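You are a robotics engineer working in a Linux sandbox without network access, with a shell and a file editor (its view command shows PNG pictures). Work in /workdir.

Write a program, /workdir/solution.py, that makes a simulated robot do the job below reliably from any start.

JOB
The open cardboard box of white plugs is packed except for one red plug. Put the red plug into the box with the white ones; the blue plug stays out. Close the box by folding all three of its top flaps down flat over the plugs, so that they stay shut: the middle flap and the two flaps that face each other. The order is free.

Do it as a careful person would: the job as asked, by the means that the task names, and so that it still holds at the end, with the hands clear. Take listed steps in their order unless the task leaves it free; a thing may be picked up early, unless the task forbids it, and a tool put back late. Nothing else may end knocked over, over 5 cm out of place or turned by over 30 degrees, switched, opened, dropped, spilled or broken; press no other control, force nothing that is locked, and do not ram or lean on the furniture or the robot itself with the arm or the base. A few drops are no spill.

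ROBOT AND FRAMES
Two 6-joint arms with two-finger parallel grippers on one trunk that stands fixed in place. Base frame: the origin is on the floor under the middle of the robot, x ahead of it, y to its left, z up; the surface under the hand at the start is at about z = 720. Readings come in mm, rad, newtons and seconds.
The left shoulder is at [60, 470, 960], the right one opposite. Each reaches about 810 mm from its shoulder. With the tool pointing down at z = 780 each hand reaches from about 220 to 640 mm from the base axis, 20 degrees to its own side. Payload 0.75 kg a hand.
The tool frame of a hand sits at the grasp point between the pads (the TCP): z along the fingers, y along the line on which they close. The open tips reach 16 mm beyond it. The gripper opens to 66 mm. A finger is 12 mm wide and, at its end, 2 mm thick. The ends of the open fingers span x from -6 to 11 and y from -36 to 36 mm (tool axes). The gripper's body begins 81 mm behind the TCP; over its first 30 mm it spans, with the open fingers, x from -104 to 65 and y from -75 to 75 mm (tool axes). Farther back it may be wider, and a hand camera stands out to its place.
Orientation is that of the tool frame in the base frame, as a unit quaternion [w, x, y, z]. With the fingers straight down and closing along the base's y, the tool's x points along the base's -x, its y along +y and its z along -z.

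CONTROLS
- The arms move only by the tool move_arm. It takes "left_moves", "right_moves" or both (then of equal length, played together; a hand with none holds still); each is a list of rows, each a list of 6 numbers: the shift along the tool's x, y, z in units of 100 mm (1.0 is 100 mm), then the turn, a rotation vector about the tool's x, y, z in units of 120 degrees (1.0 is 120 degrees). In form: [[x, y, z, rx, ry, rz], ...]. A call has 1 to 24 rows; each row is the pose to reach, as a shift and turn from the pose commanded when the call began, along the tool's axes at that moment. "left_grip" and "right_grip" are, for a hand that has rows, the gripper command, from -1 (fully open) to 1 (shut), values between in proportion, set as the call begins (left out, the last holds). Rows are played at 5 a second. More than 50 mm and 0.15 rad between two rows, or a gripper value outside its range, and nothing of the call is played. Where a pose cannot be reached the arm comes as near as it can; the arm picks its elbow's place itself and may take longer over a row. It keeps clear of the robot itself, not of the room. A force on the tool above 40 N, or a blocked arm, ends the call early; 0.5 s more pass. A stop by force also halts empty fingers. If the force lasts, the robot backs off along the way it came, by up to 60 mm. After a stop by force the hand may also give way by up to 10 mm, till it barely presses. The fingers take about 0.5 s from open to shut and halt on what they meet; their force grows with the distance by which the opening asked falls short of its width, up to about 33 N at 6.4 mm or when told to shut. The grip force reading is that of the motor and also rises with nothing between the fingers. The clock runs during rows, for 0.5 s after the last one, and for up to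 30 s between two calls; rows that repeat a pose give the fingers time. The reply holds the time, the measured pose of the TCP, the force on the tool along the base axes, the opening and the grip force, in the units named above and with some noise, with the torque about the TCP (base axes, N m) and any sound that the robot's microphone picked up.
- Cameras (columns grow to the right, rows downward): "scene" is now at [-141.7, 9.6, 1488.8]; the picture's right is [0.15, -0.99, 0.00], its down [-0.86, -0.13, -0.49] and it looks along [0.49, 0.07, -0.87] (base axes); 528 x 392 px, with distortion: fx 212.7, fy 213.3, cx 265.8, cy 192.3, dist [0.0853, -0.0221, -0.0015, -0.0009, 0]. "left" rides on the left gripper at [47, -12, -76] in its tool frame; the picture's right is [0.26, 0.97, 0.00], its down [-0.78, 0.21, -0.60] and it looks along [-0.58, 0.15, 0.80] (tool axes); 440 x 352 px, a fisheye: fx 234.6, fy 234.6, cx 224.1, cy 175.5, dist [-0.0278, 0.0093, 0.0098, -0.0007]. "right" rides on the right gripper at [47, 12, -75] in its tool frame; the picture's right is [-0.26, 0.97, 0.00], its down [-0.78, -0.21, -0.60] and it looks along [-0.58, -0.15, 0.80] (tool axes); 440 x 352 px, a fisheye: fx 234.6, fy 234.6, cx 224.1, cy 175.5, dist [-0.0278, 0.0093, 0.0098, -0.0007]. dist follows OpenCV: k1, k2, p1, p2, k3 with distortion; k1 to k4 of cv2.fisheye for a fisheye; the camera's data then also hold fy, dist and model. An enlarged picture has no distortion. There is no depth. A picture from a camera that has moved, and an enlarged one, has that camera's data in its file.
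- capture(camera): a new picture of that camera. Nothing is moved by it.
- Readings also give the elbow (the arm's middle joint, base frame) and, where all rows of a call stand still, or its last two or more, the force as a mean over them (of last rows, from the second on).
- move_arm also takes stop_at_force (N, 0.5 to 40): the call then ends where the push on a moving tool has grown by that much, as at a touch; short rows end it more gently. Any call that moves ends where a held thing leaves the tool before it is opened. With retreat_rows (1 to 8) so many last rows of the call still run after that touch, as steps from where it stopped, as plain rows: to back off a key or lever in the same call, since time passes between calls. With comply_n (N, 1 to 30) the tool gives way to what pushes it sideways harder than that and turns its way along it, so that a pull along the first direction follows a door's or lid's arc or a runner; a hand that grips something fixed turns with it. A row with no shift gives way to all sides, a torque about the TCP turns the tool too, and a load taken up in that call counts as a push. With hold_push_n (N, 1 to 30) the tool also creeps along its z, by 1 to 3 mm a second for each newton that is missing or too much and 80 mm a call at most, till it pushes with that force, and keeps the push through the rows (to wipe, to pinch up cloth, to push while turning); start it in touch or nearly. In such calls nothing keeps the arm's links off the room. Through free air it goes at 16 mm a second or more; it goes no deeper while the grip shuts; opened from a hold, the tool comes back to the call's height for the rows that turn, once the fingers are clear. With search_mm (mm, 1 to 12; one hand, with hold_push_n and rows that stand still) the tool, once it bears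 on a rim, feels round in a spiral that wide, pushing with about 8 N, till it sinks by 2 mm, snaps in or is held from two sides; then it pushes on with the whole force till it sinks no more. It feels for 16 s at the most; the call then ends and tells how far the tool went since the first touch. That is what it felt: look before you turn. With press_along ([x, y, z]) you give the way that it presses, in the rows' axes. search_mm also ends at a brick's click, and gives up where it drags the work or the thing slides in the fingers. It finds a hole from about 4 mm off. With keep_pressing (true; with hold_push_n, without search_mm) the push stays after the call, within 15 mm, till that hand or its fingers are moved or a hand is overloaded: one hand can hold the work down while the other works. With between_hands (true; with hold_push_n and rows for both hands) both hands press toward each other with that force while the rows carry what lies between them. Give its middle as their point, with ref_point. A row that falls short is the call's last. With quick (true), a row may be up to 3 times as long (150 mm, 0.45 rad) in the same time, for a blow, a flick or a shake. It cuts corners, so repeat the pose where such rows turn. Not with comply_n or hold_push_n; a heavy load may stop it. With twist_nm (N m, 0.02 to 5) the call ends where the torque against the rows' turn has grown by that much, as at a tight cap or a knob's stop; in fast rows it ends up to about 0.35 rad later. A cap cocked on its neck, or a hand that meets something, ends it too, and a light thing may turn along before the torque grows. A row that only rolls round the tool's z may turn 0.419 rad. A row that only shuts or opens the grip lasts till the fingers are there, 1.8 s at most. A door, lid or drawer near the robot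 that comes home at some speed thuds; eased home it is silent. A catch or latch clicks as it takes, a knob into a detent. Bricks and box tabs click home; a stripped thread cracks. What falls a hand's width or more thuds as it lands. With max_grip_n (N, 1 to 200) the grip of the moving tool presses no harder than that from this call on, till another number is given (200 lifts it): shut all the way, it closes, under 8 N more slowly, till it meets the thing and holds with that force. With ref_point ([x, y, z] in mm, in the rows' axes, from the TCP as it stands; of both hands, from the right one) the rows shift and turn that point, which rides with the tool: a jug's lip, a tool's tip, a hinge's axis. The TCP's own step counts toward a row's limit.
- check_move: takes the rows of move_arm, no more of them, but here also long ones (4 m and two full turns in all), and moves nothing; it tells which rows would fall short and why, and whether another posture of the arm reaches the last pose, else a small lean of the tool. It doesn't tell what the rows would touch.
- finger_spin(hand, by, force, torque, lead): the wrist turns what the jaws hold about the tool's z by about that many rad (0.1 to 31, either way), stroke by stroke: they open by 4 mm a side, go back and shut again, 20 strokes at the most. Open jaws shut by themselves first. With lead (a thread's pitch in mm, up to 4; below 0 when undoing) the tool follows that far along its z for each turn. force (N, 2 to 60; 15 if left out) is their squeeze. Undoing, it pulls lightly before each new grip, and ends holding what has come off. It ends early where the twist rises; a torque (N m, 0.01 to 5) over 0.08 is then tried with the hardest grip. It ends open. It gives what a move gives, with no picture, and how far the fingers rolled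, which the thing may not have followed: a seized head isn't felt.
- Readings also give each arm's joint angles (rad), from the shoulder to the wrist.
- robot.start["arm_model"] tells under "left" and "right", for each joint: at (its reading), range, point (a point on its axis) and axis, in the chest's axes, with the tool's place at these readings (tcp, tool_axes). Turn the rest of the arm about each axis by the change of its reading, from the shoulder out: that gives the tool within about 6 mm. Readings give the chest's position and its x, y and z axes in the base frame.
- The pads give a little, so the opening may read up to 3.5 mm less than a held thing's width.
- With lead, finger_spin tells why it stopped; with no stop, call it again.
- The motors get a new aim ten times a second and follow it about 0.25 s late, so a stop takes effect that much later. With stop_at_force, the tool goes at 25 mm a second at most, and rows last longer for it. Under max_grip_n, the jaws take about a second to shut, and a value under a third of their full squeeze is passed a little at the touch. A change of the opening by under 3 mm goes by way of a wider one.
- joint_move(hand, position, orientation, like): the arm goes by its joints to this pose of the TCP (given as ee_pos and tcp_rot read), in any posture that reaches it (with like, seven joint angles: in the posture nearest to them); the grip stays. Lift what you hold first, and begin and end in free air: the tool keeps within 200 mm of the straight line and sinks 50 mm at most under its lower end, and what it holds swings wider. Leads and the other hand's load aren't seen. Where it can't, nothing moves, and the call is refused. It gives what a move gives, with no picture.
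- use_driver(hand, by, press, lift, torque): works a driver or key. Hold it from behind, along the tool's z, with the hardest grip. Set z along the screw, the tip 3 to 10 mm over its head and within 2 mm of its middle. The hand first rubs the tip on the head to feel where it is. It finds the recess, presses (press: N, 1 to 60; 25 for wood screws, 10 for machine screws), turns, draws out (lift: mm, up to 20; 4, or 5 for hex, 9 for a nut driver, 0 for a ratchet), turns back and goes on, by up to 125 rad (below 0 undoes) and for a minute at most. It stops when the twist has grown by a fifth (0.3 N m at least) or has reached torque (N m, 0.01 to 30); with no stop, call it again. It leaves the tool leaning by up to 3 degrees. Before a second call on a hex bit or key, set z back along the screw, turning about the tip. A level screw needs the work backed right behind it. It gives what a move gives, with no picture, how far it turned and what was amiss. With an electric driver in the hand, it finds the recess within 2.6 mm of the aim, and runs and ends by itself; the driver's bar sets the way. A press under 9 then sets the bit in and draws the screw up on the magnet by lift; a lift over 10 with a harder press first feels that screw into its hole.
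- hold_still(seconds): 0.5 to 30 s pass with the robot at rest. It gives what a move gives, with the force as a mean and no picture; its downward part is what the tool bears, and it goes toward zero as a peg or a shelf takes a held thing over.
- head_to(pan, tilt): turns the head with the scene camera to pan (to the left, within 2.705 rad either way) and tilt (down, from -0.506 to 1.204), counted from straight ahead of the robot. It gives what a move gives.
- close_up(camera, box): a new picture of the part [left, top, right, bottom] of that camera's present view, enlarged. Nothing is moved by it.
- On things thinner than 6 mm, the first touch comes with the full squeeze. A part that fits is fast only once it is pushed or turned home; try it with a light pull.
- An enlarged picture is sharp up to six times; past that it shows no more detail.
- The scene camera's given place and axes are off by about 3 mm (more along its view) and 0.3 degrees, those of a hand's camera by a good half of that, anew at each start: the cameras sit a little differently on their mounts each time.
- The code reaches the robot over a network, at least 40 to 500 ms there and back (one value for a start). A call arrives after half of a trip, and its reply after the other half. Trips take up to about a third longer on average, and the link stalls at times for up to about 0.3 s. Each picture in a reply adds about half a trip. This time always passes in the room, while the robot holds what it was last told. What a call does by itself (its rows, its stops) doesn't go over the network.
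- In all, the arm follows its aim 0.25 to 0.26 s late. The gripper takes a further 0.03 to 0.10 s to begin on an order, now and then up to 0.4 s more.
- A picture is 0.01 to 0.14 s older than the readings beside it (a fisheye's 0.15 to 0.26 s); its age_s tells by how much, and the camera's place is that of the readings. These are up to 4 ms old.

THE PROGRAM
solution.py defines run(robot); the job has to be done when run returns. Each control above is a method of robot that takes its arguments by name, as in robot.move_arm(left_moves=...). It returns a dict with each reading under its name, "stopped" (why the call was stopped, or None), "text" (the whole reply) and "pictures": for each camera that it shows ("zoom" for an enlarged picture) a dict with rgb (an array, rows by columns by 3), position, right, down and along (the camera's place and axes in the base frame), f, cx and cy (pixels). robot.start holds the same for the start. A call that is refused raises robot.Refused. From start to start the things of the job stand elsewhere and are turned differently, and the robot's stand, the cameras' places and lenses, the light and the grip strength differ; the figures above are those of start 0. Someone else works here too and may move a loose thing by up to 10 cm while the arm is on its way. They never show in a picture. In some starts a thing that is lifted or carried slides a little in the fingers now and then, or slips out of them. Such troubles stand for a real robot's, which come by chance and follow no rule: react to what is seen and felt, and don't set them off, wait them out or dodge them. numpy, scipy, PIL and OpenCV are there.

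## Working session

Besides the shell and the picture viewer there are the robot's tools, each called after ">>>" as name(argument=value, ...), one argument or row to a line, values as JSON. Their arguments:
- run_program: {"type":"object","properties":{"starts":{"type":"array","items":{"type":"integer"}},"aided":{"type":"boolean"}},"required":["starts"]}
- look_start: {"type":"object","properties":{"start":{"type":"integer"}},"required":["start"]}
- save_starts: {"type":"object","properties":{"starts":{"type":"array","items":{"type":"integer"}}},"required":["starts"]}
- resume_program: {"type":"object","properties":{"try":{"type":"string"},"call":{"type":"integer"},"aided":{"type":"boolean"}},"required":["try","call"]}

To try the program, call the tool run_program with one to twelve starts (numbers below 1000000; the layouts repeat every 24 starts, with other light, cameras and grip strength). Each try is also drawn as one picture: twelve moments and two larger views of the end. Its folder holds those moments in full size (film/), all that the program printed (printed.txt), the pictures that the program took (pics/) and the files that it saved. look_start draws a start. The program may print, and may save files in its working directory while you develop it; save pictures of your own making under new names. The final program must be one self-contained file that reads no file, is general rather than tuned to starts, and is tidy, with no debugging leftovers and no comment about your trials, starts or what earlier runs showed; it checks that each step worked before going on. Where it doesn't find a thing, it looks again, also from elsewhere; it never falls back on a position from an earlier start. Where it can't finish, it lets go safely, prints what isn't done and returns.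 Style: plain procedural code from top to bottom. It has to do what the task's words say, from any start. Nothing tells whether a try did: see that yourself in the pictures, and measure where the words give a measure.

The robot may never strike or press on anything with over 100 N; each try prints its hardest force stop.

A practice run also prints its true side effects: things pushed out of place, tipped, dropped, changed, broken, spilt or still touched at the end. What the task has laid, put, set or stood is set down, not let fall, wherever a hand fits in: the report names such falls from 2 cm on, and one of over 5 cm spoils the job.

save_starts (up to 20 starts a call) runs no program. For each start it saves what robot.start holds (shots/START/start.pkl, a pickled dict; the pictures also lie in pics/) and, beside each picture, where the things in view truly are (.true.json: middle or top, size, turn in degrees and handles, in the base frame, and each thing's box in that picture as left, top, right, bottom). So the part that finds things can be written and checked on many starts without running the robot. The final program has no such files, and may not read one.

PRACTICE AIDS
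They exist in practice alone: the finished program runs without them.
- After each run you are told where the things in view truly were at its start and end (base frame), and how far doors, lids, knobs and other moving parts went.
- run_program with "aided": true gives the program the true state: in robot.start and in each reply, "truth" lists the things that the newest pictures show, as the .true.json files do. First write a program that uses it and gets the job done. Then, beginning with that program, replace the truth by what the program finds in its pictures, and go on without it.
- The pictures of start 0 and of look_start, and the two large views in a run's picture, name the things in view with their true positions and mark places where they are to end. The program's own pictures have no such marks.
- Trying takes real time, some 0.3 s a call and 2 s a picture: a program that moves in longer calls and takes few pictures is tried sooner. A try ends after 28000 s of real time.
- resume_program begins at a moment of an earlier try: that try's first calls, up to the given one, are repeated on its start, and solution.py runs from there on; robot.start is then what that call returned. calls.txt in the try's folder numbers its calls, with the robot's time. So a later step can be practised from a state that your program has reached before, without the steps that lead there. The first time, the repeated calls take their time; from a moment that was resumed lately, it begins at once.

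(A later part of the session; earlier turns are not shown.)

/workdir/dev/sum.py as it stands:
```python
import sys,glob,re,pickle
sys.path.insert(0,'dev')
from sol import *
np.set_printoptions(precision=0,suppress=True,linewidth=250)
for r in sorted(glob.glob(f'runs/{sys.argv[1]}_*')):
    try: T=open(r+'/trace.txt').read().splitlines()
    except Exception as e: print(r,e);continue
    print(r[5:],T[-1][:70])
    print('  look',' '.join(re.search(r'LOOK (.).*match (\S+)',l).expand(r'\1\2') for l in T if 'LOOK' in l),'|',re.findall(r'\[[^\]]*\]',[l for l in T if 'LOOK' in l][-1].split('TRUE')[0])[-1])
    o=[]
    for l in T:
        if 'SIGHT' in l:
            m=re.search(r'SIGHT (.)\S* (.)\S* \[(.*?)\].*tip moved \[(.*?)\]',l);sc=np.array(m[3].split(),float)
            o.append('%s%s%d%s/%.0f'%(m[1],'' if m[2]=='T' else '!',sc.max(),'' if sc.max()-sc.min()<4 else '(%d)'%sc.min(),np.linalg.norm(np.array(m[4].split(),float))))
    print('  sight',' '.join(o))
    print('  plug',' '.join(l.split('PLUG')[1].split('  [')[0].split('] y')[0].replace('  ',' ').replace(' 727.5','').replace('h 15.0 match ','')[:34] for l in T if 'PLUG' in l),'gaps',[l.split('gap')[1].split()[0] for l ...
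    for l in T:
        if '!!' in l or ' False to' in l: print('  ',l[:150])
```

>>> run_program(
  starts=[57,58,61,65,52,53,66,50,55,69,63,60],
  aided=true,
)

```text
start 57: the program ran to its end; ended at 194 s after 101 calls; force stops 0; side effects: none; picture: runs/012_start57/film.png
truly, at the start (base frame, mm): red plug middle [460.0, -130.0, 727.0], turned -90.0 degrees; cardboard box middle [326.0, 63.0, 759.0], turned -107.0 degrees; back box flap middle [406.0, 39.0, 824.0], turned to 100.0 degrees (shut 0.0, open 100.0); left box flap middle [354.0, 167.0, 790.0], turned to 204.3 degrees (shut 0.0, open 204.0); right box flap middle [293.0, -38.0, 787.0], turned to 212.3 degrees (shut 0.0, open 212.0); white plug middle [271.0, 5.0, 766.0], turned 92.0 degrees; blue plug middle [380.0, -200.0, 727.0], turned -90.0 degrees; white plug middle [327.0, -7.0, 731.0], turned -106.0 degrees; white plug middle [291.0, 26.0, 756.0], turned 6.0 degrees; white plug middle [316.0, 30.0, 748.0], turned 87.0 degrees; white plug middle [258.0, 38.0, 756.0], turned -177.0 degrees; white plug middle [347.0, 56.0, 746.0], turned 146.0 degrees; white plug middle [325.0, 115.0, 760.0], turned 84.0 degrees; white plug middle [286.0, 20.0, 731.0], turned -12.0 degrees; white plug middle [275.0, 109.0, 761.0], turned 155.0 degrees; white plug middle [253.0, 30.0, 731.0], turned 165.0 degrees
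truly, at the end (base frame, mm): red plug middle [353.0, 72.0, 761.0], turned 118.0 degrees; cardboard box middle [327.0, 64.0, 759.0], turned -106.0 degrees; back box flap middle [376.0, 49.0, 797.0], turned to -0.0 degrees (shut 0.0, open 100.0); left box flap middle [342.0, 124.0, 799.0], turned to -0.0 degrees (shut 0.0, open 204.0); right box flap middle [307.0, 4.0, 799.0], turned to -0.0 degrees (shut 0.0, open 212.0); steel pliers middle [452.0, 482.0, 809.0], turned -90.0 degrees; pliers handle middle [447.0, 494.0, 810.0], turned to 0.0 degrees (shut 0.0, open 36.0); blue plug middle [380.0, -200.0, 727.0], turned -90.0 degrees; white plug middle [326.0, 116.0, 760.0], turned 84.0 degrees; white plug middle [304.0, 129.0, 746.0], turned 119.0 degrees; white plug middle [276.0, 110.0, 761.0], turned 155.0 degrees; white plug middle [328.0, 116.0, 731.0], turned -22.0 degrees; white plug middle [292.0, 129.0, 731.0], turned 170.0 degrees; insulating tape roll middle [514.0, 521.0, 814.0], turned -70.0 degrees; white plug middle [376.0, 106.0, 746.0], turned 173.0 degrees; glass cup middle [566.0, 489.0, 839.0], turned -90.0 degrees
truly, parts that move: back box flap turns from 0 (shut) to 100 (open) degrees: 100 at the start, -0 to 100 on the way, -0 at the end; left box flap turns from 0 (shut) to 204 (open) degrees: 204.3 at the start, -0 to 204.5 on the way, -0 at the end; right box flap turns from 0 (shut) to 212 (open) degrees: 212.3 at the start, -0 to 212.6 on the way, -0 at the end; pliers handle turns from 0 (shut) to 36 (open) degrees: 0 at the start, 0 to 0 on the way, 0 at the end
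Done: the red plug is in the box and all three flaps lie flat.

start 58: the program ran to its end; ended at 215 s after 101 calls; force stops 0; side effects: none; picture: runs/012_start58/film.png
truly, at the start (base frame, mm): red plug middle [460.0, -130.0, 727.0], turned -90.0 degrees; cardboard box middle [334.0, 54.0, 759.0], turned -91.0 degrees; back box flap middle [418.0, 52.0, 824.0], turned to 100.0 degrees (shut 0.0, open 100.0); left box flap middle [334.0, 162.0, 790.0], turned to 204.3 degrees (shut 0.0, open 204.0); right box flap middle [329.0, -52.0, 787.0], turned to 212.3 degrees (shut 0.0, open 212.0); white plug middle [319.0, 104.0, 760.0], turned 99.0 degrees; white plug middle [273.0, 85.0, 761.0], turned 170.0 degrees; white plug middle [295.0, 112.0, 746.0], turned 134.0 degrees; white plug middle [370.0, 108.0, 746.0], turned -172.0 degrees; white plug middle [331.0, 83.0, 744.0], turned 179.0 degrees; white plug middle [298.0, 55.0, 750.0], turned -7.0 degrees; white plug middle [322.0, 104.0, 731.0], turned -7.0 degrees; white plug middle [357.0, 52.0, 746.0], turned 161.0 degrees; white plug middle [358.0, 106.0, 731.0], turned 173.0 degrees; white plug middle [284.0, 108.0, 731.0], turned -176.0 degrees; white plug middle [309.0, 9.0, 756.0], turned 21.0 degrees
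truly, at the end (base frame, mm): red plug middle [352.0, 66.0, 761.0], turned 118.0 degrees; cardboard box middle [337.0, 55.0, 759.0], turned -91.0 degrees; back box flap middle [387.0, 54.0, 797.0], turned to -0.0 degrees (shut 0.0, open 100.0); left box flap middle [335.0, 118.0, 799.0], turned to -0.0 degrees (shut 0.0, open 204.0); right box flap middle [333.0, -8.0, 799.0], turned to -0.0 degrees (shut 0.0, open 212.0); steel pliers middle [452.0, 482.0, 809.0], turned -90.0 degrees; pliers handle middle [447.0, 494.0, 810.0], turned to 0.0 degrees (shut 0.0, open 36.0); blue plug middle [380.0, -200.0, 727.0], turned -90.0 degrees; white plug middle [322.0, 107.0, 761.0], turned 101.0 degrees; white plug middle [297.0, 112.0, 746.0], turned 134.0 degrees; white plug middle [275.0, 86.0, 761.0], turned 170.0 degrees; white plug middle [373.0, 109.0, 746.0], turned -172.0 degrees; white plug middle [324.0, 106.0, 731.0], turned -6.0 degrees; insulating tape roll middle [514.0, 521.0, 814.0], turned -70.0 degrees; glass cup middle [566.0, 489.0, 839.0], turned -90.0 degrees; white plug middle [286.0, 109.0, 731.0], turned -175.0 degrees
truly, parts that move: back box flap turns from 0 (shut) to 100 (open) degrees: 100 at the start, -0 to 100 on the way, -0 at the end; left box flap turns from 0 (shut) to 204 (open) degrees: 204.3 at the start, -0 to 204.6 on the way, -0 at the end; right box flap turns from 0 (shut) to 212 (open) degrees: 212.3 at the start, -0 to 212.7 on the way, -0 at the end; pliers handle turns from 0 (shut) to 36 (open) degrees: 0 at the start, 0 to 0 on the way, 0 at the end
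Done: the red plug is in the box and all three flaps lie flat.

start 61: the program ran to its end; ended at 199 s after 105 calls; force stops 0; side effects: none; picture: runs/012_start61/film.png
truly, at the start (base frame, mm): red plug middle [460.0, -130.0, 727.0], turned -90.0 degrees; cardboard box middle [342.0, 73.0, 759.0], turned -103.0 degrees; back box flap middle [424.0, 54.0, 824.0], turned to 100.0 degrees (shut 0.0, open 100.0); left box flap middle [364.0, 178.0, 790.0], turned to 204.3 degrees (shut 0.0, open 204.0); right box flap middle [315.0, -30.0, 787.0], turned to 212.3 degrees (shut 0.0, open 212.0); white plug middle [290.0, 12.0, 766.0], turned 95.0 degrees; white plug middle [309.0, 34.0, 756.0], turned 9.0 degrees; white plug middle [347.0, 3.0, 731.0], turned -103.0 degrees; white plug middle [334.0, 39.0, 748.0], turned 91.0 degrees; white plug middle [275.0, 44.0, 756.0], turned -174.0 degrees; blue plug middle [380.0, -200.0, 727.0], turned -90.0 degrees; white plug middle [304.0, 27.0, 731.0], turned -8.0 degrees; white plug middle [364.0, 67.0, 746.0], turned 149.0 degrees; white plug middle [271.0, 36.0, 731.0], turned 169.0 degrees; white plug middle [361.0, 56.0, 731.0], turned -15.0 degrees; white plug middle [307.0, 81.0, 750.0], turned -19.0 degrees
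truly, at the end (base frame, mm): red plug middle [371.0, 86.0, 760.0], turned 123.0 degrees; cardboard box middle [343.0, 73.0, 759.0], turned -103.0 degrees; back box flap middle [393.0, 61.0, 797.0], turned to -0.0 degrees (shut 0.0, open 100.0); left box flap middle [355.0, 134.0, 799.0], turned to -0.0 degrees (shut 0.0, open 204.0); right box flap middle [326.0, 12.0, 799.0], turned to -0.0 degrees (shut 0.0, open 212.0); steel pliers middle [452.0, 482.0, 809.0], turned -90.0 degrees; pliers handle middle [447.0, 494.0, 810.0], turned to 0.0 degrees (shut 0.0, open 36.0); blue plug middle [380.0, -200.0, 727.0], turned -90.0 degrees; white plug middle [339.0, 125.0, 760.0], turned 88.0 degrees; white plug middle [316.0, 137.0, 746.0], turned 123.0 degrees; white plug middle [289.0, 116.0, 761.0], turned 158.0 degrees; insulating tape roll middle [514.0, 521.0, 814.0], turned -70.0 degrees; glass cup middle [566.0, 489.0, 839.0], turned -90.0 degrees; white plug middle [341.0, 125.0, 731.0], turned -18.0 degrees; white plug middle [304.0, 136.0, 731.0], turned 173.0 degrees; white plug middle [390.0, 118.0, 746.0], turned 178.0 degrees
truly, parts that move: back box flap turns from 0 (shut) to 100 (open) degrees: 100 at the start, -0 to 100 on the way, -0 at the end; left box flap turns from 0 (shut) to 204 (open) degrees: 204.3 at the start, -0 to 204.6 on the way, -0 at the end; right box flap turns from 0 (shut) to 212 (open) degrees: 212.3 at the start, -0 to 212.6 on the way, -0 at the end; pliers handle turns from 0 (shut) to 36 (open) degrees: 0 at the start, 0 to 0 on the way, 0 at the end
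Done: the red plug is in the box and all three flaps lie flat.

start 65: the program ran to its end; ended at 180 s after 103 calls; force stops 0; side effects: none; picture: runs/012_start65/film.png
truly, at the start (base frame, mm): red plug middle [460.0, -130.0, 727.0], turned -90.0 degrees; cardboard box middle [341.0, 68.0, 759.0], turned -107.0 degrees; back box flap middle [421.0, 43.0, 824.0], turned to 100.0 degrees (shut 0.0, open 100.0); left box flap middle [370.0, 172.0, 790.0], turned to 204.3 degrees (shut 0.0, open 204.0); right box flap middle [308.0, -33.0, 787.0], turned to 212.3 degrees (shut 0.0, open 212.0); white plug middle [285.0, 11.0, 766.0], turned 91.0 degrees; white plug middle [305.0, 31.0, 756.0], turned 5.0 degrees; white plug middle [331.0, 35.0, 748.0], turned 87.0 degrees; white plug middle [272.0, 43.0, 756.0], turned -177.0 degrees; white plug middle [342.0, -2.0, 731.0], turned -107.0 degrees; white plug middle [362.0, 60.0, 746.0], turned 145.0 degrees; white plug middle [300.0, 25.0, 731.0], turned -12.0 degrees; white plug middle [306.0, 79.0, 750.0], turned -23.0 degrees; white plug middle [268.0, 36.0, 731.0], turned 165.0 degrees; blue plug middle [380.0, -200.0, 727.0], turned -90.0 degrees; white plug middle [358.0, 50.0, 731.0], turned -19.0 degrees
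truly, at the end (base frame, mm): red plug middle [369.0, 85.0, 760.0], turned 114.0 degrees; cardboard box middle [342.0, 71.0, 759.0], turned -107.0 degrees; back box flap middle [391.0, 56.0, 797.0], turned to -0.0 degrees (shut 0.0, open 100.0); left box flap middle [358.0, 131.0, 799.0], turned to -0.0 degrees (shut 0.0, open 204.0); right box flap middle [322.0, 11.0, 799.0], turned to -0.0 degrees (shut 0.0, open 212.0); steel pliers middle [452.0, 482.0, 809.0], turned -90.0 degrees; pliers handle middle [447.0, 494.0, 810.0], turned to 0.0 degrees (shut 0.0, open 36.0); blue plug middle [380.0, -200.0, 727.0], turned -90.0 degrees; white plug middle [342.0, 123.0, 760.0], turned 86.0 degrees; white plug middle [320.0, 137.0, 746.0], turned 119.0 degrees; white plug middle [292.0, 117.0, 761.0], turned 154.0 degrees; insulating tape roll middle [514.0, 521.0, 814.0], turned -70.0 degrees; white plug middle [344.0, 126.0, 731.0], turned -19.0 degrees; white plug middle [308.0, 136.0, 731.0], turned 169.0 degrees; glass cup middle [566.0, 489.0, 839.0], turned -90.0 degrees; white plug middle [392.0, 113.0, 746.0], turned 173.0 degrees
truly, parts that move: back box flap turns from 0 (shut) to 100 (open) degrees: 100 at the start, -0 to 100 on the way, -0 at the end; left box flap turns from 0 (shut) to 204 (open) degrees: 204.3 at the start, -0 to 204.5 on the way, -0 at the end; right box flap turns from 0 (shut) to 212 (open) degrees: 212.3 at the start, -0 to 212.6 on the way, -0 at the end; pliers handle turns from 0 (shut) to 36 (open) degrees: 0 at the start, 0 to 0 on the way, 0 at the end
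Done: the red plug is in the box and all three flaps lie flat.

start 52: the program ran to its end; ended at 169 s after 105 calls; force stops 0; side effects: none; picture: runs/012_start52/film.png
truly, at the start (base frame, mm): red plug middle [510.0, -180.0, 727.0], turned -90.0 degrees; cardboard box middle [385.0, 43.0, 759.0], turned -87.0 degrees; back box flap middle [469.0, 48.0, 824.0], turned to 100.0 degrees (shut 0.0, open 100.0); left box flap middle [376.0, 150.0, 790.0], turned to 204.3 degrees (shut 0.0, open 204.0); right box flap middle [389.0, -63.0, 787.0], turned to 212.3 degrees (shut 0.0, open 212.0); white plug middle [366.0, 92.0, 760.0], turned 104.0 degrees; white plug middle [322.0, 69.0, 761.0], turned 175.0 degrees; white plug middle [353.0, -30.0, 766.0], turned 112.0 degrees; white plug middle [341.0, 97.0, 746.0], turned 139.0 degrees; white plug middle [349.0, 41.0, 750.0], turned -2.0 degrees; white plug middle [380.0, 72.0, 744.0], turned -176.0 degrees; white plug middle [416.0, 100.0, 746.0], turned -167.0 degrees; white plug middle [325.0, 25.0, 746.0], turned 5.0 degrees; white plug middle [330.0, 93.0, 731.0], turned -171.0 degrees; white plug middle [329.0, -4.0, 756.0], turned -157.0 degrees; white plug middle [368.0, 92.0, 731.0], turned -3.0 degrees
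truly, at the end (base frame, mm): red plug middle [397.0, 47.0, 763.0], turned -58.0 degrees; cardboard box middle [386.0, 40.0, 759.0], turned -87.0 degrees; back box flap middle [437.0, 43.0, 797.0], turned to -0.0 degrees (shut 0.0, open 100.0); left box flap middle [381.0, 103.0, 799.0], turned to -0.0 degrees (shut 0.0, open 204.0); right box flap middle [387.0, -22.0, 799.0], turned to -0.0 degrees (shut 0.0, open 212.0); pliers handle middle [497.0, 444.0, 810.0], turned to 0.0 degrees (shut 0.0, open 36.0); steel pliers middle [502.0, 432.0, 809.0], turned -90.0 degrees; blue plug middle [430.0, -250.0, 727.0], turned -90.0 degrees; insulating tape roll middle [564.0, 471.0, 814.0], turned -70.0 degrees; white plug middle [368.0, 89.0, 760.0], turned 104.0 degrees; black screwdriver middle [516.0, 520.0, 814.0], turned 95.0 degrees; white plug middle [343.0, 95.0, 746.0], turned 139.0 degrees; glass cup middle [616.0, 439.0, 839.0], turned -90.0 degrees; extension cord middle [382.0, 332.0, 673.0]; white plug middle [323.0, 67.0, 761.0], turned 174.0 degrees; white plug middle [418.0, 97.0, 746.0], turned -168.0 degrees
truly, parts that move: back box flap turns from 0 (shut) to 100 (open) degrees: 100 at the start, -0 to 100 on the way, -0 at the end; left box flap turns from 0 (shut) to 204 (open) degrees: 204.3 at the start, -0 to 204.5 on the way, -0 at the end; right box flap turns from 0 (shut) to 212 (open) degrees: 212.3 at the start, -0 to 212.6 on the way, -0 at the end; pliers handle turns from 0 (shut) to 36 (open) degrees: 0 at the start, 0 to 0 on the way, 0 at the end
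Done: the red plug is in the box and all three flaps lie flat.

start 53: the program ran to its end; ended at 179 s after 99 calls; force stops 0; side effects: none; picture: runs/012_start53/film.png
truly, at the start (base frame, mm): red plug middle [460.0, -130.0, 727.0], turned -90.0 degrees; cardboard box middle [353.0, 99.0, 759.0], turned -101.0 degrees; back box flap middle [435.0, 83.0, 824.0], turned to 100.0 degrees (shut 0.0, open 100.0); left box flap middle [371.0, 205.0, 790.0], turned to 204.3 degrees (shut 0.0, open 204.0); right box flap middle [330.0, -5.0, 787.0], turned to 212.3 degrees (shut 0.0, open 212.0); steel pliers middle [452.0, 482.0, 809.0], turned -90.0 degrees; pliers handle middle [447.0, 494.0, 810.0], turned to 0.0 degrees (shut 0.0, open 36.0); glass cup middle [566.0, 489.0, 839.0], turned -90.0 degrees; insulating tape roll middle [514.0, 521.0, 814.0], turned -70.0 degrees; white plug middle [303.0, 36.0, 766.0], turned 97.0 degrees; white plug middle [287.0, 68.0, 756.0], turned -171.0 degrees; black screwdriver middle [466.0, 570.0, 814.0], turned 95.0 degrees; white plug middle [321.0, 59.0, 756.0], turned 11.0 degrees; plug cover middle [533.0, 320.0, 731.0], turned 48.0 degrees; white plug middle [346.0, 65.0, 748.0], turned 93.0 degrees; white plug middle [284.0, 60.0, 731.0], turned 171.0 degrees
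truly, at the end (base frame, mm): red plug middle [371.0, 106.0, 762.0], turned -58.0 degrees; cardboard box middle [354.0, 101.0, 759.0], turned -101.0 degrees; back box flap middle [404.0, 91.0, 797.0], turned to -0.0 degrees (shut 0.0, open 100.0); left box flap middle [364.0, 163.0, 799.0], turned to -0.0 degrees (shut 0.0, open 204.0); right box flap middle [340.0, 40.0, 799.0], turned to -0.0 degrees (shut 0.0, open 212.0); steel pliers middle [452.0, 482.0, 809.0], turned -90.0 degrees; pliers handle middle [447.0, 494.0, 810.0], turned to 0.0 degrees (shut 0.0, open 36.0); white plug middle [348.0, 153.0, 760.0], turned 91.0 degrees; white plug middle [325.0, 164.0, 746.0], turned 125.0 degrees; white plug middle [299.0, 142.0, 761.0], turned 160.0 degrees; blue plug middle [380.0, -200.0, 727.0], turned -90.0 degrees; white plug middle [350.0, 154.0, 731.0], turned -15.0 degrees; white plug middle [314.0, 162.0, 731.0], turned 175.0 degrees; white plug middle [399.0, 148.0, 746.0], turned 179.0 degrees; white plug middle [356.0, 132.0, 744.0], turned 170.0 degrees; white plug middle [318.0, 108.0, 750.0], turned -16.0 degrees
truly, parts that move: back box flap turns from 0 (shut) to 100 (open) degrees: 100 at the start, -0 to 100 on the way, -0 at the end; left box flap turns from 0 (shut) to 204 (open) degrees: 204.3 at the start, -0 to 204.5 on the way, -0 at the end; right box flap turns from 0 (shut) to 212 (open) degrees: 212.3 at the start, -0 to 212.6 on the way, -0 at the end; pliers handle turns from 0 (shut) to 36 (open) degrees: 0 at the start, 0 to 0 on the way, 0 at the end
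Done: the red plug is in the box and all three flaps lie flat.

start 66: the program ran to its end; ended at 165 s after 95 calls; force stops 0; side effects: none; picture: runs/012_start66/film.png
truly, at the start (base frame, mm): red plug middle [510.0, -180.0, 727.0], turned -90.0 degrees; cardboard box middle [385.0, 24.0, 759.0], turned -66.0 degrees; back box flap middle [462.0, 58.0, 824.0], turned to 100.0 degrees (shut 0.0, open 100.0); left box flap middle [339.0, 121.0, 790.0], turned to 204.3 degrees (shut 0.0, open 204.0); right box flap middle [426.0, -74.0, 787.0], turned to 212.3 degrees (shut 0.0, open 212.0); white plug middle [381.0, -56.0, 766.0], turned 133.0 degrees; white plug middle [350.0, -40.0, 756.0], turned -136.0 degrees; white plug middle [382.0, -27.0, 756.0], turned 46.0 degrees; white plug middle [351.0, -48.0, 731.0], turned -154.0 degrees; white plug middle [336.0, -14.0, 746.0], turned 25.0 degrees; white plug middle [317.0, 25.0, 761.0], turned -164.0 degrees; white plug middle [352.0, 9.0, 750.0], turned 19.0 degrees; white plug middle [399.0, -8.0, 748.0], turned 128.0 degrees; white plug middle [383.0, -35.0, 731.0], turned 29.0 degrees; white plug middle [342.0, -10.0, 731.0], turned 29.0 degrees; white plug middle [350.0, 63.0, 760.0], turned 124.0 degrees
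truly, at the end (base frame, mm): red plug middle [404.0, 24.0, 761.0], turned -37.0 degrees; cardboard box middle [386.0, 23.0, 759.0], turned -66.0 degrees; back box flap middle [433.0, 44.0, 797.0], turned to -0.0 degrees (shut 0.0, open 100.0); left box flap middle [358.0, 79.0, 799.0], turned to -0.0 degrees (shut 0.0, open 204.0); right box flap middle [409.0, -35.0, 799.0], turned to -0.0 degrees (shut 0.0, open 212.0); pliers handle middle [497.0, 444.0, 810.0], turned to 0.0 degrees (shut 0.0, open 36.0); steel pliers middle [502.0, 432.0, 809.0], turned -90.0 degrees; blue plug middle [430.0, -250.0, 727.0], turned -90.0 degrees; insulating tape roll middle [564.0, 471.0, 814.0], turned -70.0 degrees; black screwdriver middle [516.0, 520.0, 814.0], turned 95.0 degrees; white plug middle [382.0, -57.0, 765.0], turned 130.0 degrees; extension cord middle [382.0, 332.0, 673.0]; glass cup middle [616.0, 439.0, 839.0], turned -90.0 degrees; white plug middle [351.0, 63.0, 760.0], turned 127.0 degrees; white plug middle [396.0, 87.0, 746.0], turned -147.0 degrees; white plug middle [418.0, 92.0, 731.0], turned 26.0 degrees
truly, parts that move: back box flap turns from 0 (shut) to 100 (open) degrees: 100 at the start, -0 to 100 on the way, -0 at the end; left box flap turns from 0 (shut) to 204 (open) degrees: 204.3 at the start, -0 to 204.5 on the way, -0 at the end; right box flap turns from 0 (shut) to 212 (open) degrees: 212.3 at the start, -0 to 212.5 on the way, -0 at the end; pliers handle turns from 0 (shut) to 36 (open) degrees: 0 at the start, 0 to 0 on the way, 0 at the end
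Done: the red plug is in the box and all three flaps lie flat.

start 50: the program ran to its end; ended at 168 s after 101 calls; force stops 0; side effects: none; picture: runs/012_start50/film.png
truly, at the start (base frame, mm): red plug middle [460.0, -130.0, 727.0], turned -90.0 degrees; cardboard box middle [336.0, 117.0, 759.0], turned -114.0 degrees; back box flap middle [413.0, 83.0, 824.0], turned to 100.0 degrees (shut 0.0, open 100.0); left box flap middle [377.0, 216.0, 790.0], turned to 204.3 degrees (shut 0.0, open 204.0); right box flap middle [291.0, 21.0, 787.0], turned to 212.3 degrees (shut 0.0, open 212.0); white plug middle [342.0, 169.0, 760.0], turned 76.0 degrees; white plug middle [291.0, 169.0, 761.0], turned 148.0 degrees; white plug middle [322.0, 185.0, 746.0], turned 112.0 degrees; white plug middle [303.0, 132.0, 750.0], turned -29.0 degrees; white plug middle [345.0, 145.0, 744.0], turned 156.0 degrees; white plug middle [390.0, 153.0, 746.0], turned 166.0 degrees; white plug middle [344.0, 168.0, 731.0], turned -30.0 degrees; white plug middle [310.0, 186.0, 731.0], turned 162.0 degrees; white plug middle [275.0, 128.0, 746.0], turned -23.0 degrees; white plug middle [274.0, 66.0, 766.0], turned 84.0 degrees; white plug middle [296.0, 85.0, 756.0], turned -2.0 degrees
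truly, at the end (base frame, mm): red plug middle [336.0, 121.0, 763.0], turned -39.0 degrees; cardboard box middle [336.0, 116.0, 759.0], turned -114.0 degrees; back box flap middle [383.0, 96.0, 797.0], turned to -0.0 degrees (shut 0.0, open 100.0); left box flap middle [360.0, 175.0, 799.0], turned to -0.0 degrees (shut 0.0, open 204.0); right box flap middle [309.0, 60.0, 799.0], turned to -0.0 degrees (shut 0.0, open 212.0); steel pliers middle [452.0, 482.0, 809.0], turned -90.0 degrees; pliers handle middle [447.0, 494.0, 810.0], turned to 0.0 degrees (shut 0.0, open 36.0); white plug middle [342.0, 168.0, 760.0], turned 76.0 degrees; white plug middle [292.0, 169.0, 761.0], turned 147.0 degrees; white plug middle [322.0, 185.0, 746.0], turned 112.0 degrees; blue plug middle [380.0, -200.0, 727.0], turned -90.0 degrees; white plug middle [344.0, 168.0, 731.0], turned -29.0 degrees; white plug middle [303.0, 132.0, 750.0], turned -29.0 degrees; white plug middle [345.0, 145.0, 744.0], turned 156.0 degrees; white plug middle [390.0, 153.0, 746.0], turned 165.0 degrees; white plug middle [275.0, 128.0, 746.0], turned -23.0 degrees
truly, parts that move: back box flap turns from 0 (shut) to 100 (open) degrees: 100 at the start, -0 to 100 on the way, -0 at the end; left box flap turns from 0 (shut) to 204 (open) degrees: 204.3 at the start, -0 to 204.5 on the way, -0 at the end; right box flap turns from 0 (shut) to 212 (open) degrees: 212.3 at the start, -0 to 212.6 on the way, -0 at the end; pliers handle turns from 0 (shut) to 36 (open) degrees: 0 at the start, 0 to 0 on the way, 0 at the end
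Done: the red plug is in the box and all three flaps lie flat.

start 55: the program ran to its end; ended at 183 s after 98 calls; force stops 0; side effects: none; picture: runs/012_start55/film.png
truly, at the start (base frame, mm): red plug middle [410.0, -130.0, 727.0], turned -90.0 degrees; cardboard box middle [283.0, 87.0, 759.0], turned -91.0 degrees; back box flap middle [367.0, 86.0, 824.0], turned to 100.0 degrees (shut 0.0, open 100.0); left box flap middle [282.0, 195.0, 790.0], turned to 204.3 degrees (shut 0.0, open 204.0); right box flap middle [279.0, -19.0, 787.0], turned to 212.3 degrees (shut 0.0, open 212.0); white plug middle [246.0, 16.0, 766.0], turned 108.0 degrees; white plug middle [259.0, 42.0, 756.0], turned 22.0 degrees; white plug middle [303.0, 20.0, 731.0], turned -91.0 degrees; white plug middle [268.0, 137.0, 760.0], turned 99.0 degrees; white plug middle [283.0, 52.0, 748.0], turned 103.0 degrees; white plug middle [318.0, 142.0, 746.0], turned -171.0 degrees; white plug middle [224.0, 44.0, 756.0], turned -161.0 degrees; white plug middle [306.0, 86.0, 746.0], turned 162.0 degrees; white plug middle [341.0, 136.0, 731.0], turned 1.0 degrees; blue plug middle [330.0, -200.0, 727.0], turned -90.0 degrees; white plug middle [280.0, 116.0, 744.0], turned 179.0 degrees
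truly, at the end (base frame, mm): red plug middle [293.0, 94.0, 762.0], turned -66.0 degrees; cardboard box middle [284.0, 87.0, 759.0], turned -91.0 degrees; back box flap middle [335.0, 86.0, 797.0], turned to -0.0 degrees (shut 0.0, open 100.0); left box flap middle [282.0, 150.0, 799.0], turned to -0.0 degrees (shut 0.0, open 204.0); right box flap middle [280.0, 24.0, 799.0], turned to -0.0 degrees (shut 0.0, open 212.0); steel pliers middle [402.0, 482.0, 809.0], turned -90.0 degrees; pliers handle middle [397.0, 494.0, 810.0], turned to 0.0 degrees (shut 0.0, open 36.0); blue plug middle [330.0, -200.0, 727.0], turned -90.0 degrees; glass cup middle [516.0, 489.0, 839.0], turned -90.0 degrees; white plug middle [269.0, 137.0, 760.0], turned 100.0 degrees; insulating tape roll middle [464.0, 521.0, 814.0], turned -70.0 degrees; white plug middle [319.0, 142.0, 746.0], turned -171.0 degrees; stripped cord end middle [469.0, 333.0, 727.0], turned 48.0 degrees; plug cover middle [483.0, 320.0, 731.0], turned 48.0 degrees; cover screw middle [487.0, 317.0, 727.0], turned 48.0 degrees; white plug middle [244.0, 144.0, 746.0], turned 135.0 degrees
truly, parts that move: back box flap turns from 0 (shut) to 100 (open) degrees: 100 at the start, -0 to 100 on the way, -0 at the end; left box flap turns from 0 (shut) to 204 (open) degrees: 204.3 at the start, -0 to 204.5 on the way, -0 at the end; right box flap turns from 0 (shut) to 212 (open) degrees: 212.3 at the start, -0 to 212.6 on the way, -0 at the end; pliers handle turns from 0 (shut) to 36 (open) degrees: 0 at the start, 0 to 0 on the way, 0 at the end
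Done: the red plug is in the box and all three flaps lie flat.

start 69: the program ran to its end; ended at 288 s after 147 calls; force stops 0; side effects: none; picture: runs/012_start69/film.png
truly, at the start (base frame, mm): red plug middle [410.0, -180.0, 727.0], turned -90.0 degrees; cardboard box middle [285.0, 22.0, 759.0], turned -90.0 degrees; back box flap middle [369.0, 22.0, 824.0], turned to 100.0 degrees (shut 0.0, open 100.0); left box flap middle [283.0, 130.0, 790.0], turned to 204.3 degrees (shut 0.0, open 204.0); right box flap middle [282.0, -84.0, 787.0], turned to 212.3 degrees (shut 0.0, open 212.0); white plug middle [248.0, -49.0, 766.0], turned 108.0 degrees; white plug middle [261.0, -23.0, 756.0], turned 22.0 degrees; white plug middle [285.0, -13.0, 748.0], turned 104.0 degrees; white plug middle [227.0, -21.0, 756.0], turned -160.0 degrees; white plug middle [306.0, -45.0, 731.0], turned -90.0 degrees; blue plug middle [330.0, -250.0, 727.0], turned -90.0 degrees; white plug middle [308.0, 21.0, 746.0], turned 162.0 degrees; white plug middle [269.0, 72.0, 760.0], turned 100.0 degrees; white plug middle [258.0, -31.0, 731.0], turned 5.0 degrees; white plug middle [225.0, -30.0, 731.0], turned -178.0 degrees; white plug middle [223.0, 52.0, 761.0], turned 172.0 degrees
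truly, at the end (base frame, mm): red plug middle [287.0, 33.0, 762.0], turned -88.0 degrees; cardboard box middle [286.0, 21.0, 759.0], turned -90.0 degrees; back box flap middle [337.0, 21.0, 797.0], turned to -0.0 degrees (shut 0.0, open 100.0); left box flap middle [284.0, 84.0, 799.0], turned to -0.0 degrees (shut 0.0, open 204.0); right box flap middle [283.0, -42.0, 799.0], turned to -0.0 degrees (shut 0.0, open 212.0); steel pliers middle [402.0, 432.0, 809.0], turned -90.0 degrees; pliers handle middle [397.0, 444.0, 810.0], turned to 0.0 degrees (shut 0.0, open 36.0); glass cup middle [516.0, 439.0, 839.0], turned -90.0 degrees; insulating tape roll middle [464.0, 471.0, 814.0], turned -70.0 degrees; blue plug middle [330.0, -250.0, 727.0], turned -90.0 degrees; black screwdriver middle [416.0, 520.0, 814.0], turned 95.0 degrees; stripped cord end middle [470.0, 283.0, 727.0], turned 48.0 degrees; plug cover middle [483.0, 270.0, 731.0], turned 48.0 degrees; lead plug middle [483.0, 270.0, 724.0], turned 48.0 degrees; brass pin middle [493.0, 249.0, 726.0], turned 48.0 degrees; brass pin middle [506.0, 263.0, 726.0], turned 48.0 degrees
truly, parts that move: back box flap turns from 0 (shut) to 100 (open) degrees: 100 at the start, -0 to 100 on the way, -0 at the end; left box flap turns from 0 (shut) to 204 (open) degrees: 204.3 at the start, -0 to 204.5 on the way, -0 at the end; right box flap turns from 0 (shut) to 212 (open) degrees: 212.3 at the start, -0 to 212.5 on the way, -0 at the end; pliers handle turns from 0 (shut) to 36 (open) degrees: 0 at the start, 0 to 0 on the way, 0 at the end
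Done: the red plug is in the box and all three flaps lie flat.

start 63: the program ran to its end; ended at 329 s after 172 calls; force stops 0; side effects: none; picture: runs/012_start63/film.png
truly, at the start (base frame, mm): red plug middle [460.0, -230.0, 727.0], turned -90.0 degrees; cardboard box middle [330.0, -13.0, 759.0], turned -70.0 degrees; back box flap middle [409.0, 16.0, 824.0], turned to 100.0 degrees (shut 0.0, open 100.0); left box flap middle [291.0, 87.0, 790.0], turned to 204.3 degrees (shut 0.0, open 204.0); right box flap middle [364.0, -113.0, 787.0], turned to 212.3 degrees (shut 0.0, open 212.0); white plug middle [298.0, 28.0, 760.0], turned 120.0 degrees; white plug middle [320.0, -92.0, 766.0], turned 129.0 degrees; white plug middle [262.0, -7.0, 761.0], turned -168.0 degrees; white plug middle [273.0, 26.0, 746.0], turned 156.0 degrees; white plug middle [344.0, 50.0, 746.0], turned -150.0 degrees; white plug middle [317.0, 13.0, 744.0], turned -160.0 degrees; white plug middle [296.0, -25.0, 750.0], turned 15.0 degrees; white plug middle [290.0, -74.0, 756.0], turned -140.0 degrees; white plug middle [324.0, -64.0, 756.0], turned 42.0 degrees; white plug middle [300.0, 29.0, 731.0], turned 14.0 degrees; white plug middle [352.0, -6.0, 746.0], turned -177.0 degrees
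truly, at the end (base frame, mm): red plug middle [335.0, -14.0, 763.0], turned -82.0 degrees; cardboard box middle [330.0, -14.0, 759.0], turned -70.0 degrees; back box flap middle [378.0, 4.0, 797.0], turned to -0.0 degrees (shut 0.0, open 100.0); left box flap middle [307.0, 44.0, 799.0], turned to -0.0 degrees (shut 0.0, open 204.0); right box flap middle [350.0, -74.0, 799.0], turned to -0.0 degrees (shut 0.0, open 212.0); pliers handle middle [447.0, 394.0, 810.0], turned to 0.0 degrees (shut 0.0, open 36.0); steel pliers middle [452.0, 382.0, 809.0], turned -90.0 degrees; blue plug middle [380.0, -300.0, 727.0], turned -90.0 degrees; insulating tape roll middle [514.0, 421.0, 814.0], turned -70.0 degrees; black screwdriver middle [466.0, 470.0, 814.0], turned 95.0 degrees; glass cup middle [566.0, 389.0, 839.0], turned -90.0 degrees; white plug middle [321.0, -93.0, 765.0], turned 126.0 degrees; extension cord middle [332.0, 282.0, 673.0]; white plug middle [291.0, -74.0, 756.0], turned -141.0 degrees; white plug middle [324.0, -65.0, 755.0], turned 38.0 degrees; white plug middle [292.0, -83.0, 731.0], turned -158.0 degrees
truly, parts that move: back box flap turns from 0 (shut) to 100 (open) degrees: 100 at the start, -0 to 100 on the way, -0 at the end; left box flap turns from 0 (shut) to 204 (open) degrees: 204.3 at the start, -0 to 204.5 on the way, -0 at the end; right box flap turns from 0 (shut) to 212 (open) degrees: 212.3 at the start, -0 to 212.6 on the way, -0 at the end; pliers handle turns from 0 (shut) to 36 (open) degrees: 0 at the start, 0 to 0 on the way, 0 at the end
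Done: the red plug is in the box and all three flaps lie flat.

start 60: the program ran to its end; ended at 176 s after 93 calls; force stops 0; side effects: none; picture: runs/012_start60/film.png
truly, at the start (base frame, mm): red plug middle [510.0, -180.0, 727.0], turned -90.0 degrees; cardboard box middle [387.0, 66.0, 759.0], turned -76.0 degrees; back box flap middle [468.0, 86.0, 824.0], turned to 100.0 degrees (shut 0.0, open 100.0); left box flap middle [359.0, 170.0, 790.0], turned to 204.3 degrees (shut 0.0, open 204.0); right box flap middle [410.0, -38.0, 787.0], turned to 212.3 degrees (shut 0.0, open 212.0); white plug middle [360.0, 111.0, 760.0], turned 114.0 degrees; white plug middle [407.0, 128.0, 746.0], turned -157.0 degrees; white plug middle [320.0, 80.0, 761.0], turned -174.0 degrees; white plug middle [334.0, 111.0, 746.0], turned 149.0 degrees; white plug middle [377.0, 94.0, 744.0], turned -166.0 degrees; white plug middle [362.0, 111.0, 731.0], turned 8.0 degrees; white plug middle [396.0, 123.0, 731.0], turned -171.0 degrees; white plug middle [430.0, 128.0, 731.0], turned 16.0 degrees; white plug middle [352.0, 57.0, 750.0], turned 8.0 degrees; white plug middle [409.0, 71.0, 746.0], turned 176.0 degrees; white plug middle [324.0, 105.0, 731.0], turned -160.0 degrees
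truly, at the end (base frame, mm): red plug middle [401.0, 62.0, 762.0], turned -34.0 degrees; cardboard box middle [389.0, 65.0, 759.0], turned -77.0 degrees; back box flap middle [439.0, 76.0, 797.0], turned to -0.0 degrees (shut 0.0, open 100.0); left box flap middle [372.0, 125.0, 799.0], turned to -0.0 degrees (shut 0.0, open 204.0); right box flap middle [401.0, 3.0, 799.0], turned to -0.0 degrees (shut 0.0, open 212.0); pliers handle middle [497.0, 444.0, 810.0], turned to 0.0 degrees (shut 0.0, open 36.0); steel pliers middle [502.0, 432.0, 809.0], turned -90.0 degrees; blue plug middle [430.0, -250.0, 727.0], turned -90.0 degrees; white plug middle [362.0, 110.0, 760.0], turned 114.0 degrees; insulating tape roll middle [564.0, 471.0, 814.0], turned -70.0 degrees; white plug middle [337.0, 110.0, 746.0], turned 149.0 degrees; white plug middle [410.0, 126.0, 746.0], turned -157.0 degrees; black screwdriver middle [516.0, 520.0, 814.0], turned 95.0 degrees; white plug middle [364.0, 111.0, 731.0], turned 9.0 degrees; extension cord middle [382.0, 332.0, 673.0]; white plug middle [322.0, 79.0, 761.0], turned -176.0 degrees
truly, parts that move: back box flap turns from 0 (shut) to 100 (open) degrees: 100 at the start, -0 to 100 on the way, -0 at the end; left box flap turns from 0 (shut) to 204 (open) degrees: 204.3 at the start, -0 to 204.6 on the way, -0 at the end; right box flap turns from 0 (shut) to 212 (open) degrees: 212.3 at the start, -0 to 212.6 on the way, -0 at the end; pliers handle turns from 0 (shut) to 36 (open) degrees: 0 at the start, 0 to 0 on the way, 0 at the end
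Done: the red plug is in the box and all three flaps lie flat.
```

```bash
cd /workdir; python3 dev/sum.py 012
```

```text
012_start50 Done: the red plug is in the box and all three flaps lie flat.
  look T0.60 T0.60 T0.60 T0.54 T0.49 | [0. 0. 0.]
  sight r56/9 r58/2 l52(46)/9 l56/4 l53/3 l58/11 l60/5 l63/2 r66/8 r68/2 r66/2
  plug  [ 467.8 -134.6] -6 0.82  [ 468.3 -132.8] -3 0.88  [ 468.2 -131.7] 0 0.88 gaps ['26.9']
012_start52 Done: the red plug is in the box and all three flaps lie flat.
  look T0.75 T0.75 T0.72 T0.70 T0.65 | [0. 0. 0.]
  sight r61/13 r59/23 l61/12 l54/2 l50/3 l65/10 l59/2 l62/4 r62/6 r66/1 r65/2
  plug  [ 508.5 -177.6] -3 0.80  [ 504.1 -150.3] 3 0.87  [ 503. -152.7] 6 0.79 gaps ['26.9']
012_start53 Done: the red plug is in the box and all three flaps lie flat.
  look T0.63 T0.64 T0.62 T0.55 T0.50 | [0. 0. 0.]
  sight r51/6 r48/10 l54/11 l57/7 l50/4 l55/10 l60/2 l64/4 r64/7 r64/1 r60/2
  plug  [ 460.7 -126.1] 0 0.86  [ 452.4 -121.7] 0 0.85  [ 454. -122.9] 0 0.77 gaps ['27.4']
012_start55 Done: the red plug is in the box and all three flaps lie flat.
  look T0.65 T0.64 T0.59 T0.58 T0.53 | [0. 0. 0.]
  sight r57/3 r71/7 l53/23 l49/4 l42/5 l55/25 l55/2 l56/2 r69/4 r69/4 r62/2
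  plug  [ 415.9 -129.5] -3 0.80  [ 421.5 -138.3] -3 0.86  [ 419.6 -138.3] 0 0.85 gaps ['27.4']
012_start57 Done: the red plug is in the box and all three flaps lie flat.
  look T0.55 T0.57 T0.52 T0.48 T0.45 | [0. 0. 0.]
  sight r40/8 r44/10 r44/8 r34/4 r!29/0 l51/15 l59/3 l64/5 r62/10 r59/4 r56/4
  plug  [ 470.4 -128.3] -6 0.84  [ 472.4 -128.3] -4 0.78  [ 467.8 -127.2] -3 0.62 gaps ['26.8']
012_start58 Done: the red plug is in the box and all three flaps lie flat.
  look T0.59 T0.60 T0.58 T0.52 T0.50 | [0. 1. 0.]
  sight r52/12 r47/15 l69/9 l55/12 l47/4 l68/9 l66/2 l61/2 r66/6 r67/1 r67/3
  plug  [ 469.6 -133.7] 0 0.85  [ 457.8 -140.3] -3 0.85  [ 460.3 -141.3] 0 0.85 gaps ['27.1']
012_start60 Done: the red plug is in the box and all three flaps lie flat.
  look T0.61 T0.63 T0.54 T0.48 T0.53 | [0. 3. 1.]
  sight r53/10 r59/9 l53/6 l48/7 l!24(8)/0 l60/5 l56/3 l54/2 r58/8 r62/2 r62/2
  plug  [ 516.8 -185.1] 0 0.83  [ 529.7 -178.4] -1 0.90  [ 526.9 -177. ] 0 0.90 gaps ['26.6']
012_start61 Done: the red plug is in the box and all three flaps lie flat.
  look T0.73 T0.74 T0.70 T0.68 T0.61 | [0. 0. 0.]
  sight r63/6 r65/2 l53/4 l53/5 l49/3 l53/4 l62/2 l66/3 r66/5 r66/2 r65/2
  plug  [ 465.8 -128.8] -1 0.82  [ 469.7 -130.3] -1 0.86  [ 470.8 -130.1] -3 0.82 gaps ['26.5']
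012_start63 Done: the red plug is in the box and all three flaps lie flat.
  look T0.57 T0.59 T0.59 T0.59 T0.53 T0.52 T0.54 | [0. 1. 0.]
  sight r49/8 r!32/0 r72(67)/10 r!32/0 r47(33)/8 r!33/0 l59/12 l41/13 l!15/0 l62/7 l59/1 l57/2 r59/10 r67/6 r65/2
  plug  [ 472.5 -229.8 734.5] -165 h 29.0  [ 479.5 -231.2] 0 0.91  [ 477.8 -230. ] -3 0.91  [ 474.8 -228.6 734.5] -168 h 29.0  [ 474.6 -229.8] -1 0.92  [ 473.3 -229.7] -3 0.87  [ 475.9 -227.3] -4 0.83  [ 484.2 -221. ] -3 0.92  [ 479.4 -219.4] -6 0.90 gaps ['26.7', '27.0', '27.0']
012_start65 Done: the red plug is in the box and all three flaps lie flat.
  look T0.70 T0.70 T0.66 T0.64 T0.58 | [0. 0. 0.]
  sight r57/7 r55/9 r58/8 r53/4 r54/2 l46/9 l56/3 l59/6 r68/9 r64/1 r61/2
  plug  [ 460.1 -128. ] 0 0.82  [ 465.4 -117.5] 0 0.84  [ 467.6 -118.2] 0 0.79 gaps ['26.9']
   [44 t68]    move right False to [349.8  72.1 915. ] miss [   0.     0.  -111.4] [-0. -0. -0.] F [-2.6, -6.1, -7.9] gap 36.8 
012_start66 Done: the red plug is in the box and all three flaps lie flat.
  look T0.62 T0.62 T0.60 T0.58 T0.62 | [0. 0. 0.]
  sight r63/18 r59/6 l50/15 l52(44)/7 l!13/0 l59/11 l60/1 l58/2 r66/18 r67/8 r65/5
  plug  [ 517.2 -177.3] -1 0.84  [ 524. -169.3] -1 0.91  [ 518.5 -170.9] -3 0.90 gaps ['27.0']
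012_start69 Done: the red plug is in the box and all three flaps lie flat.
  look T0.57 T0.58 T0.58 T0.58 T0.59 T0.53 T0.47 | [0. 0. 1.]
  sight r65/10 r65/9 r57/11 r61/7 l57/6 l52/6 l!15/0 l62/5 l61/3 l53/4 r68/10 r71/2 r68/4
  plug  [ 402.4 -180.5] -6 0.78  [ 408.5 -179.4] 0 0.90  [ 410.3 -178.6] -3 0.91  [ 408.2 -179.4] -1 0.90  [ 409.8 -178.7] 0 0.90  [ 410.6 -178.6] -3 0.90  [ 407.7 -179.9] -1 0.90  [ 403.3 -181.8] -3 0.78  [ 411.3 -176.5] 0 0.90  [ 409.5 -180.9] -1 0.89  [ 410. -177.1] -3 0.91  [ 409.7 -180. ] -3 0.90  [ 411.4 -176.4] 0 0.91  [ 408.5 -181.2] 0 0.87  [ 402.9 -181.8] -3 0.79  [ 409.4 -182.5] -3 0.90  [ 410.6 -181.7] -1 0.92 gaps ['26.9']
```

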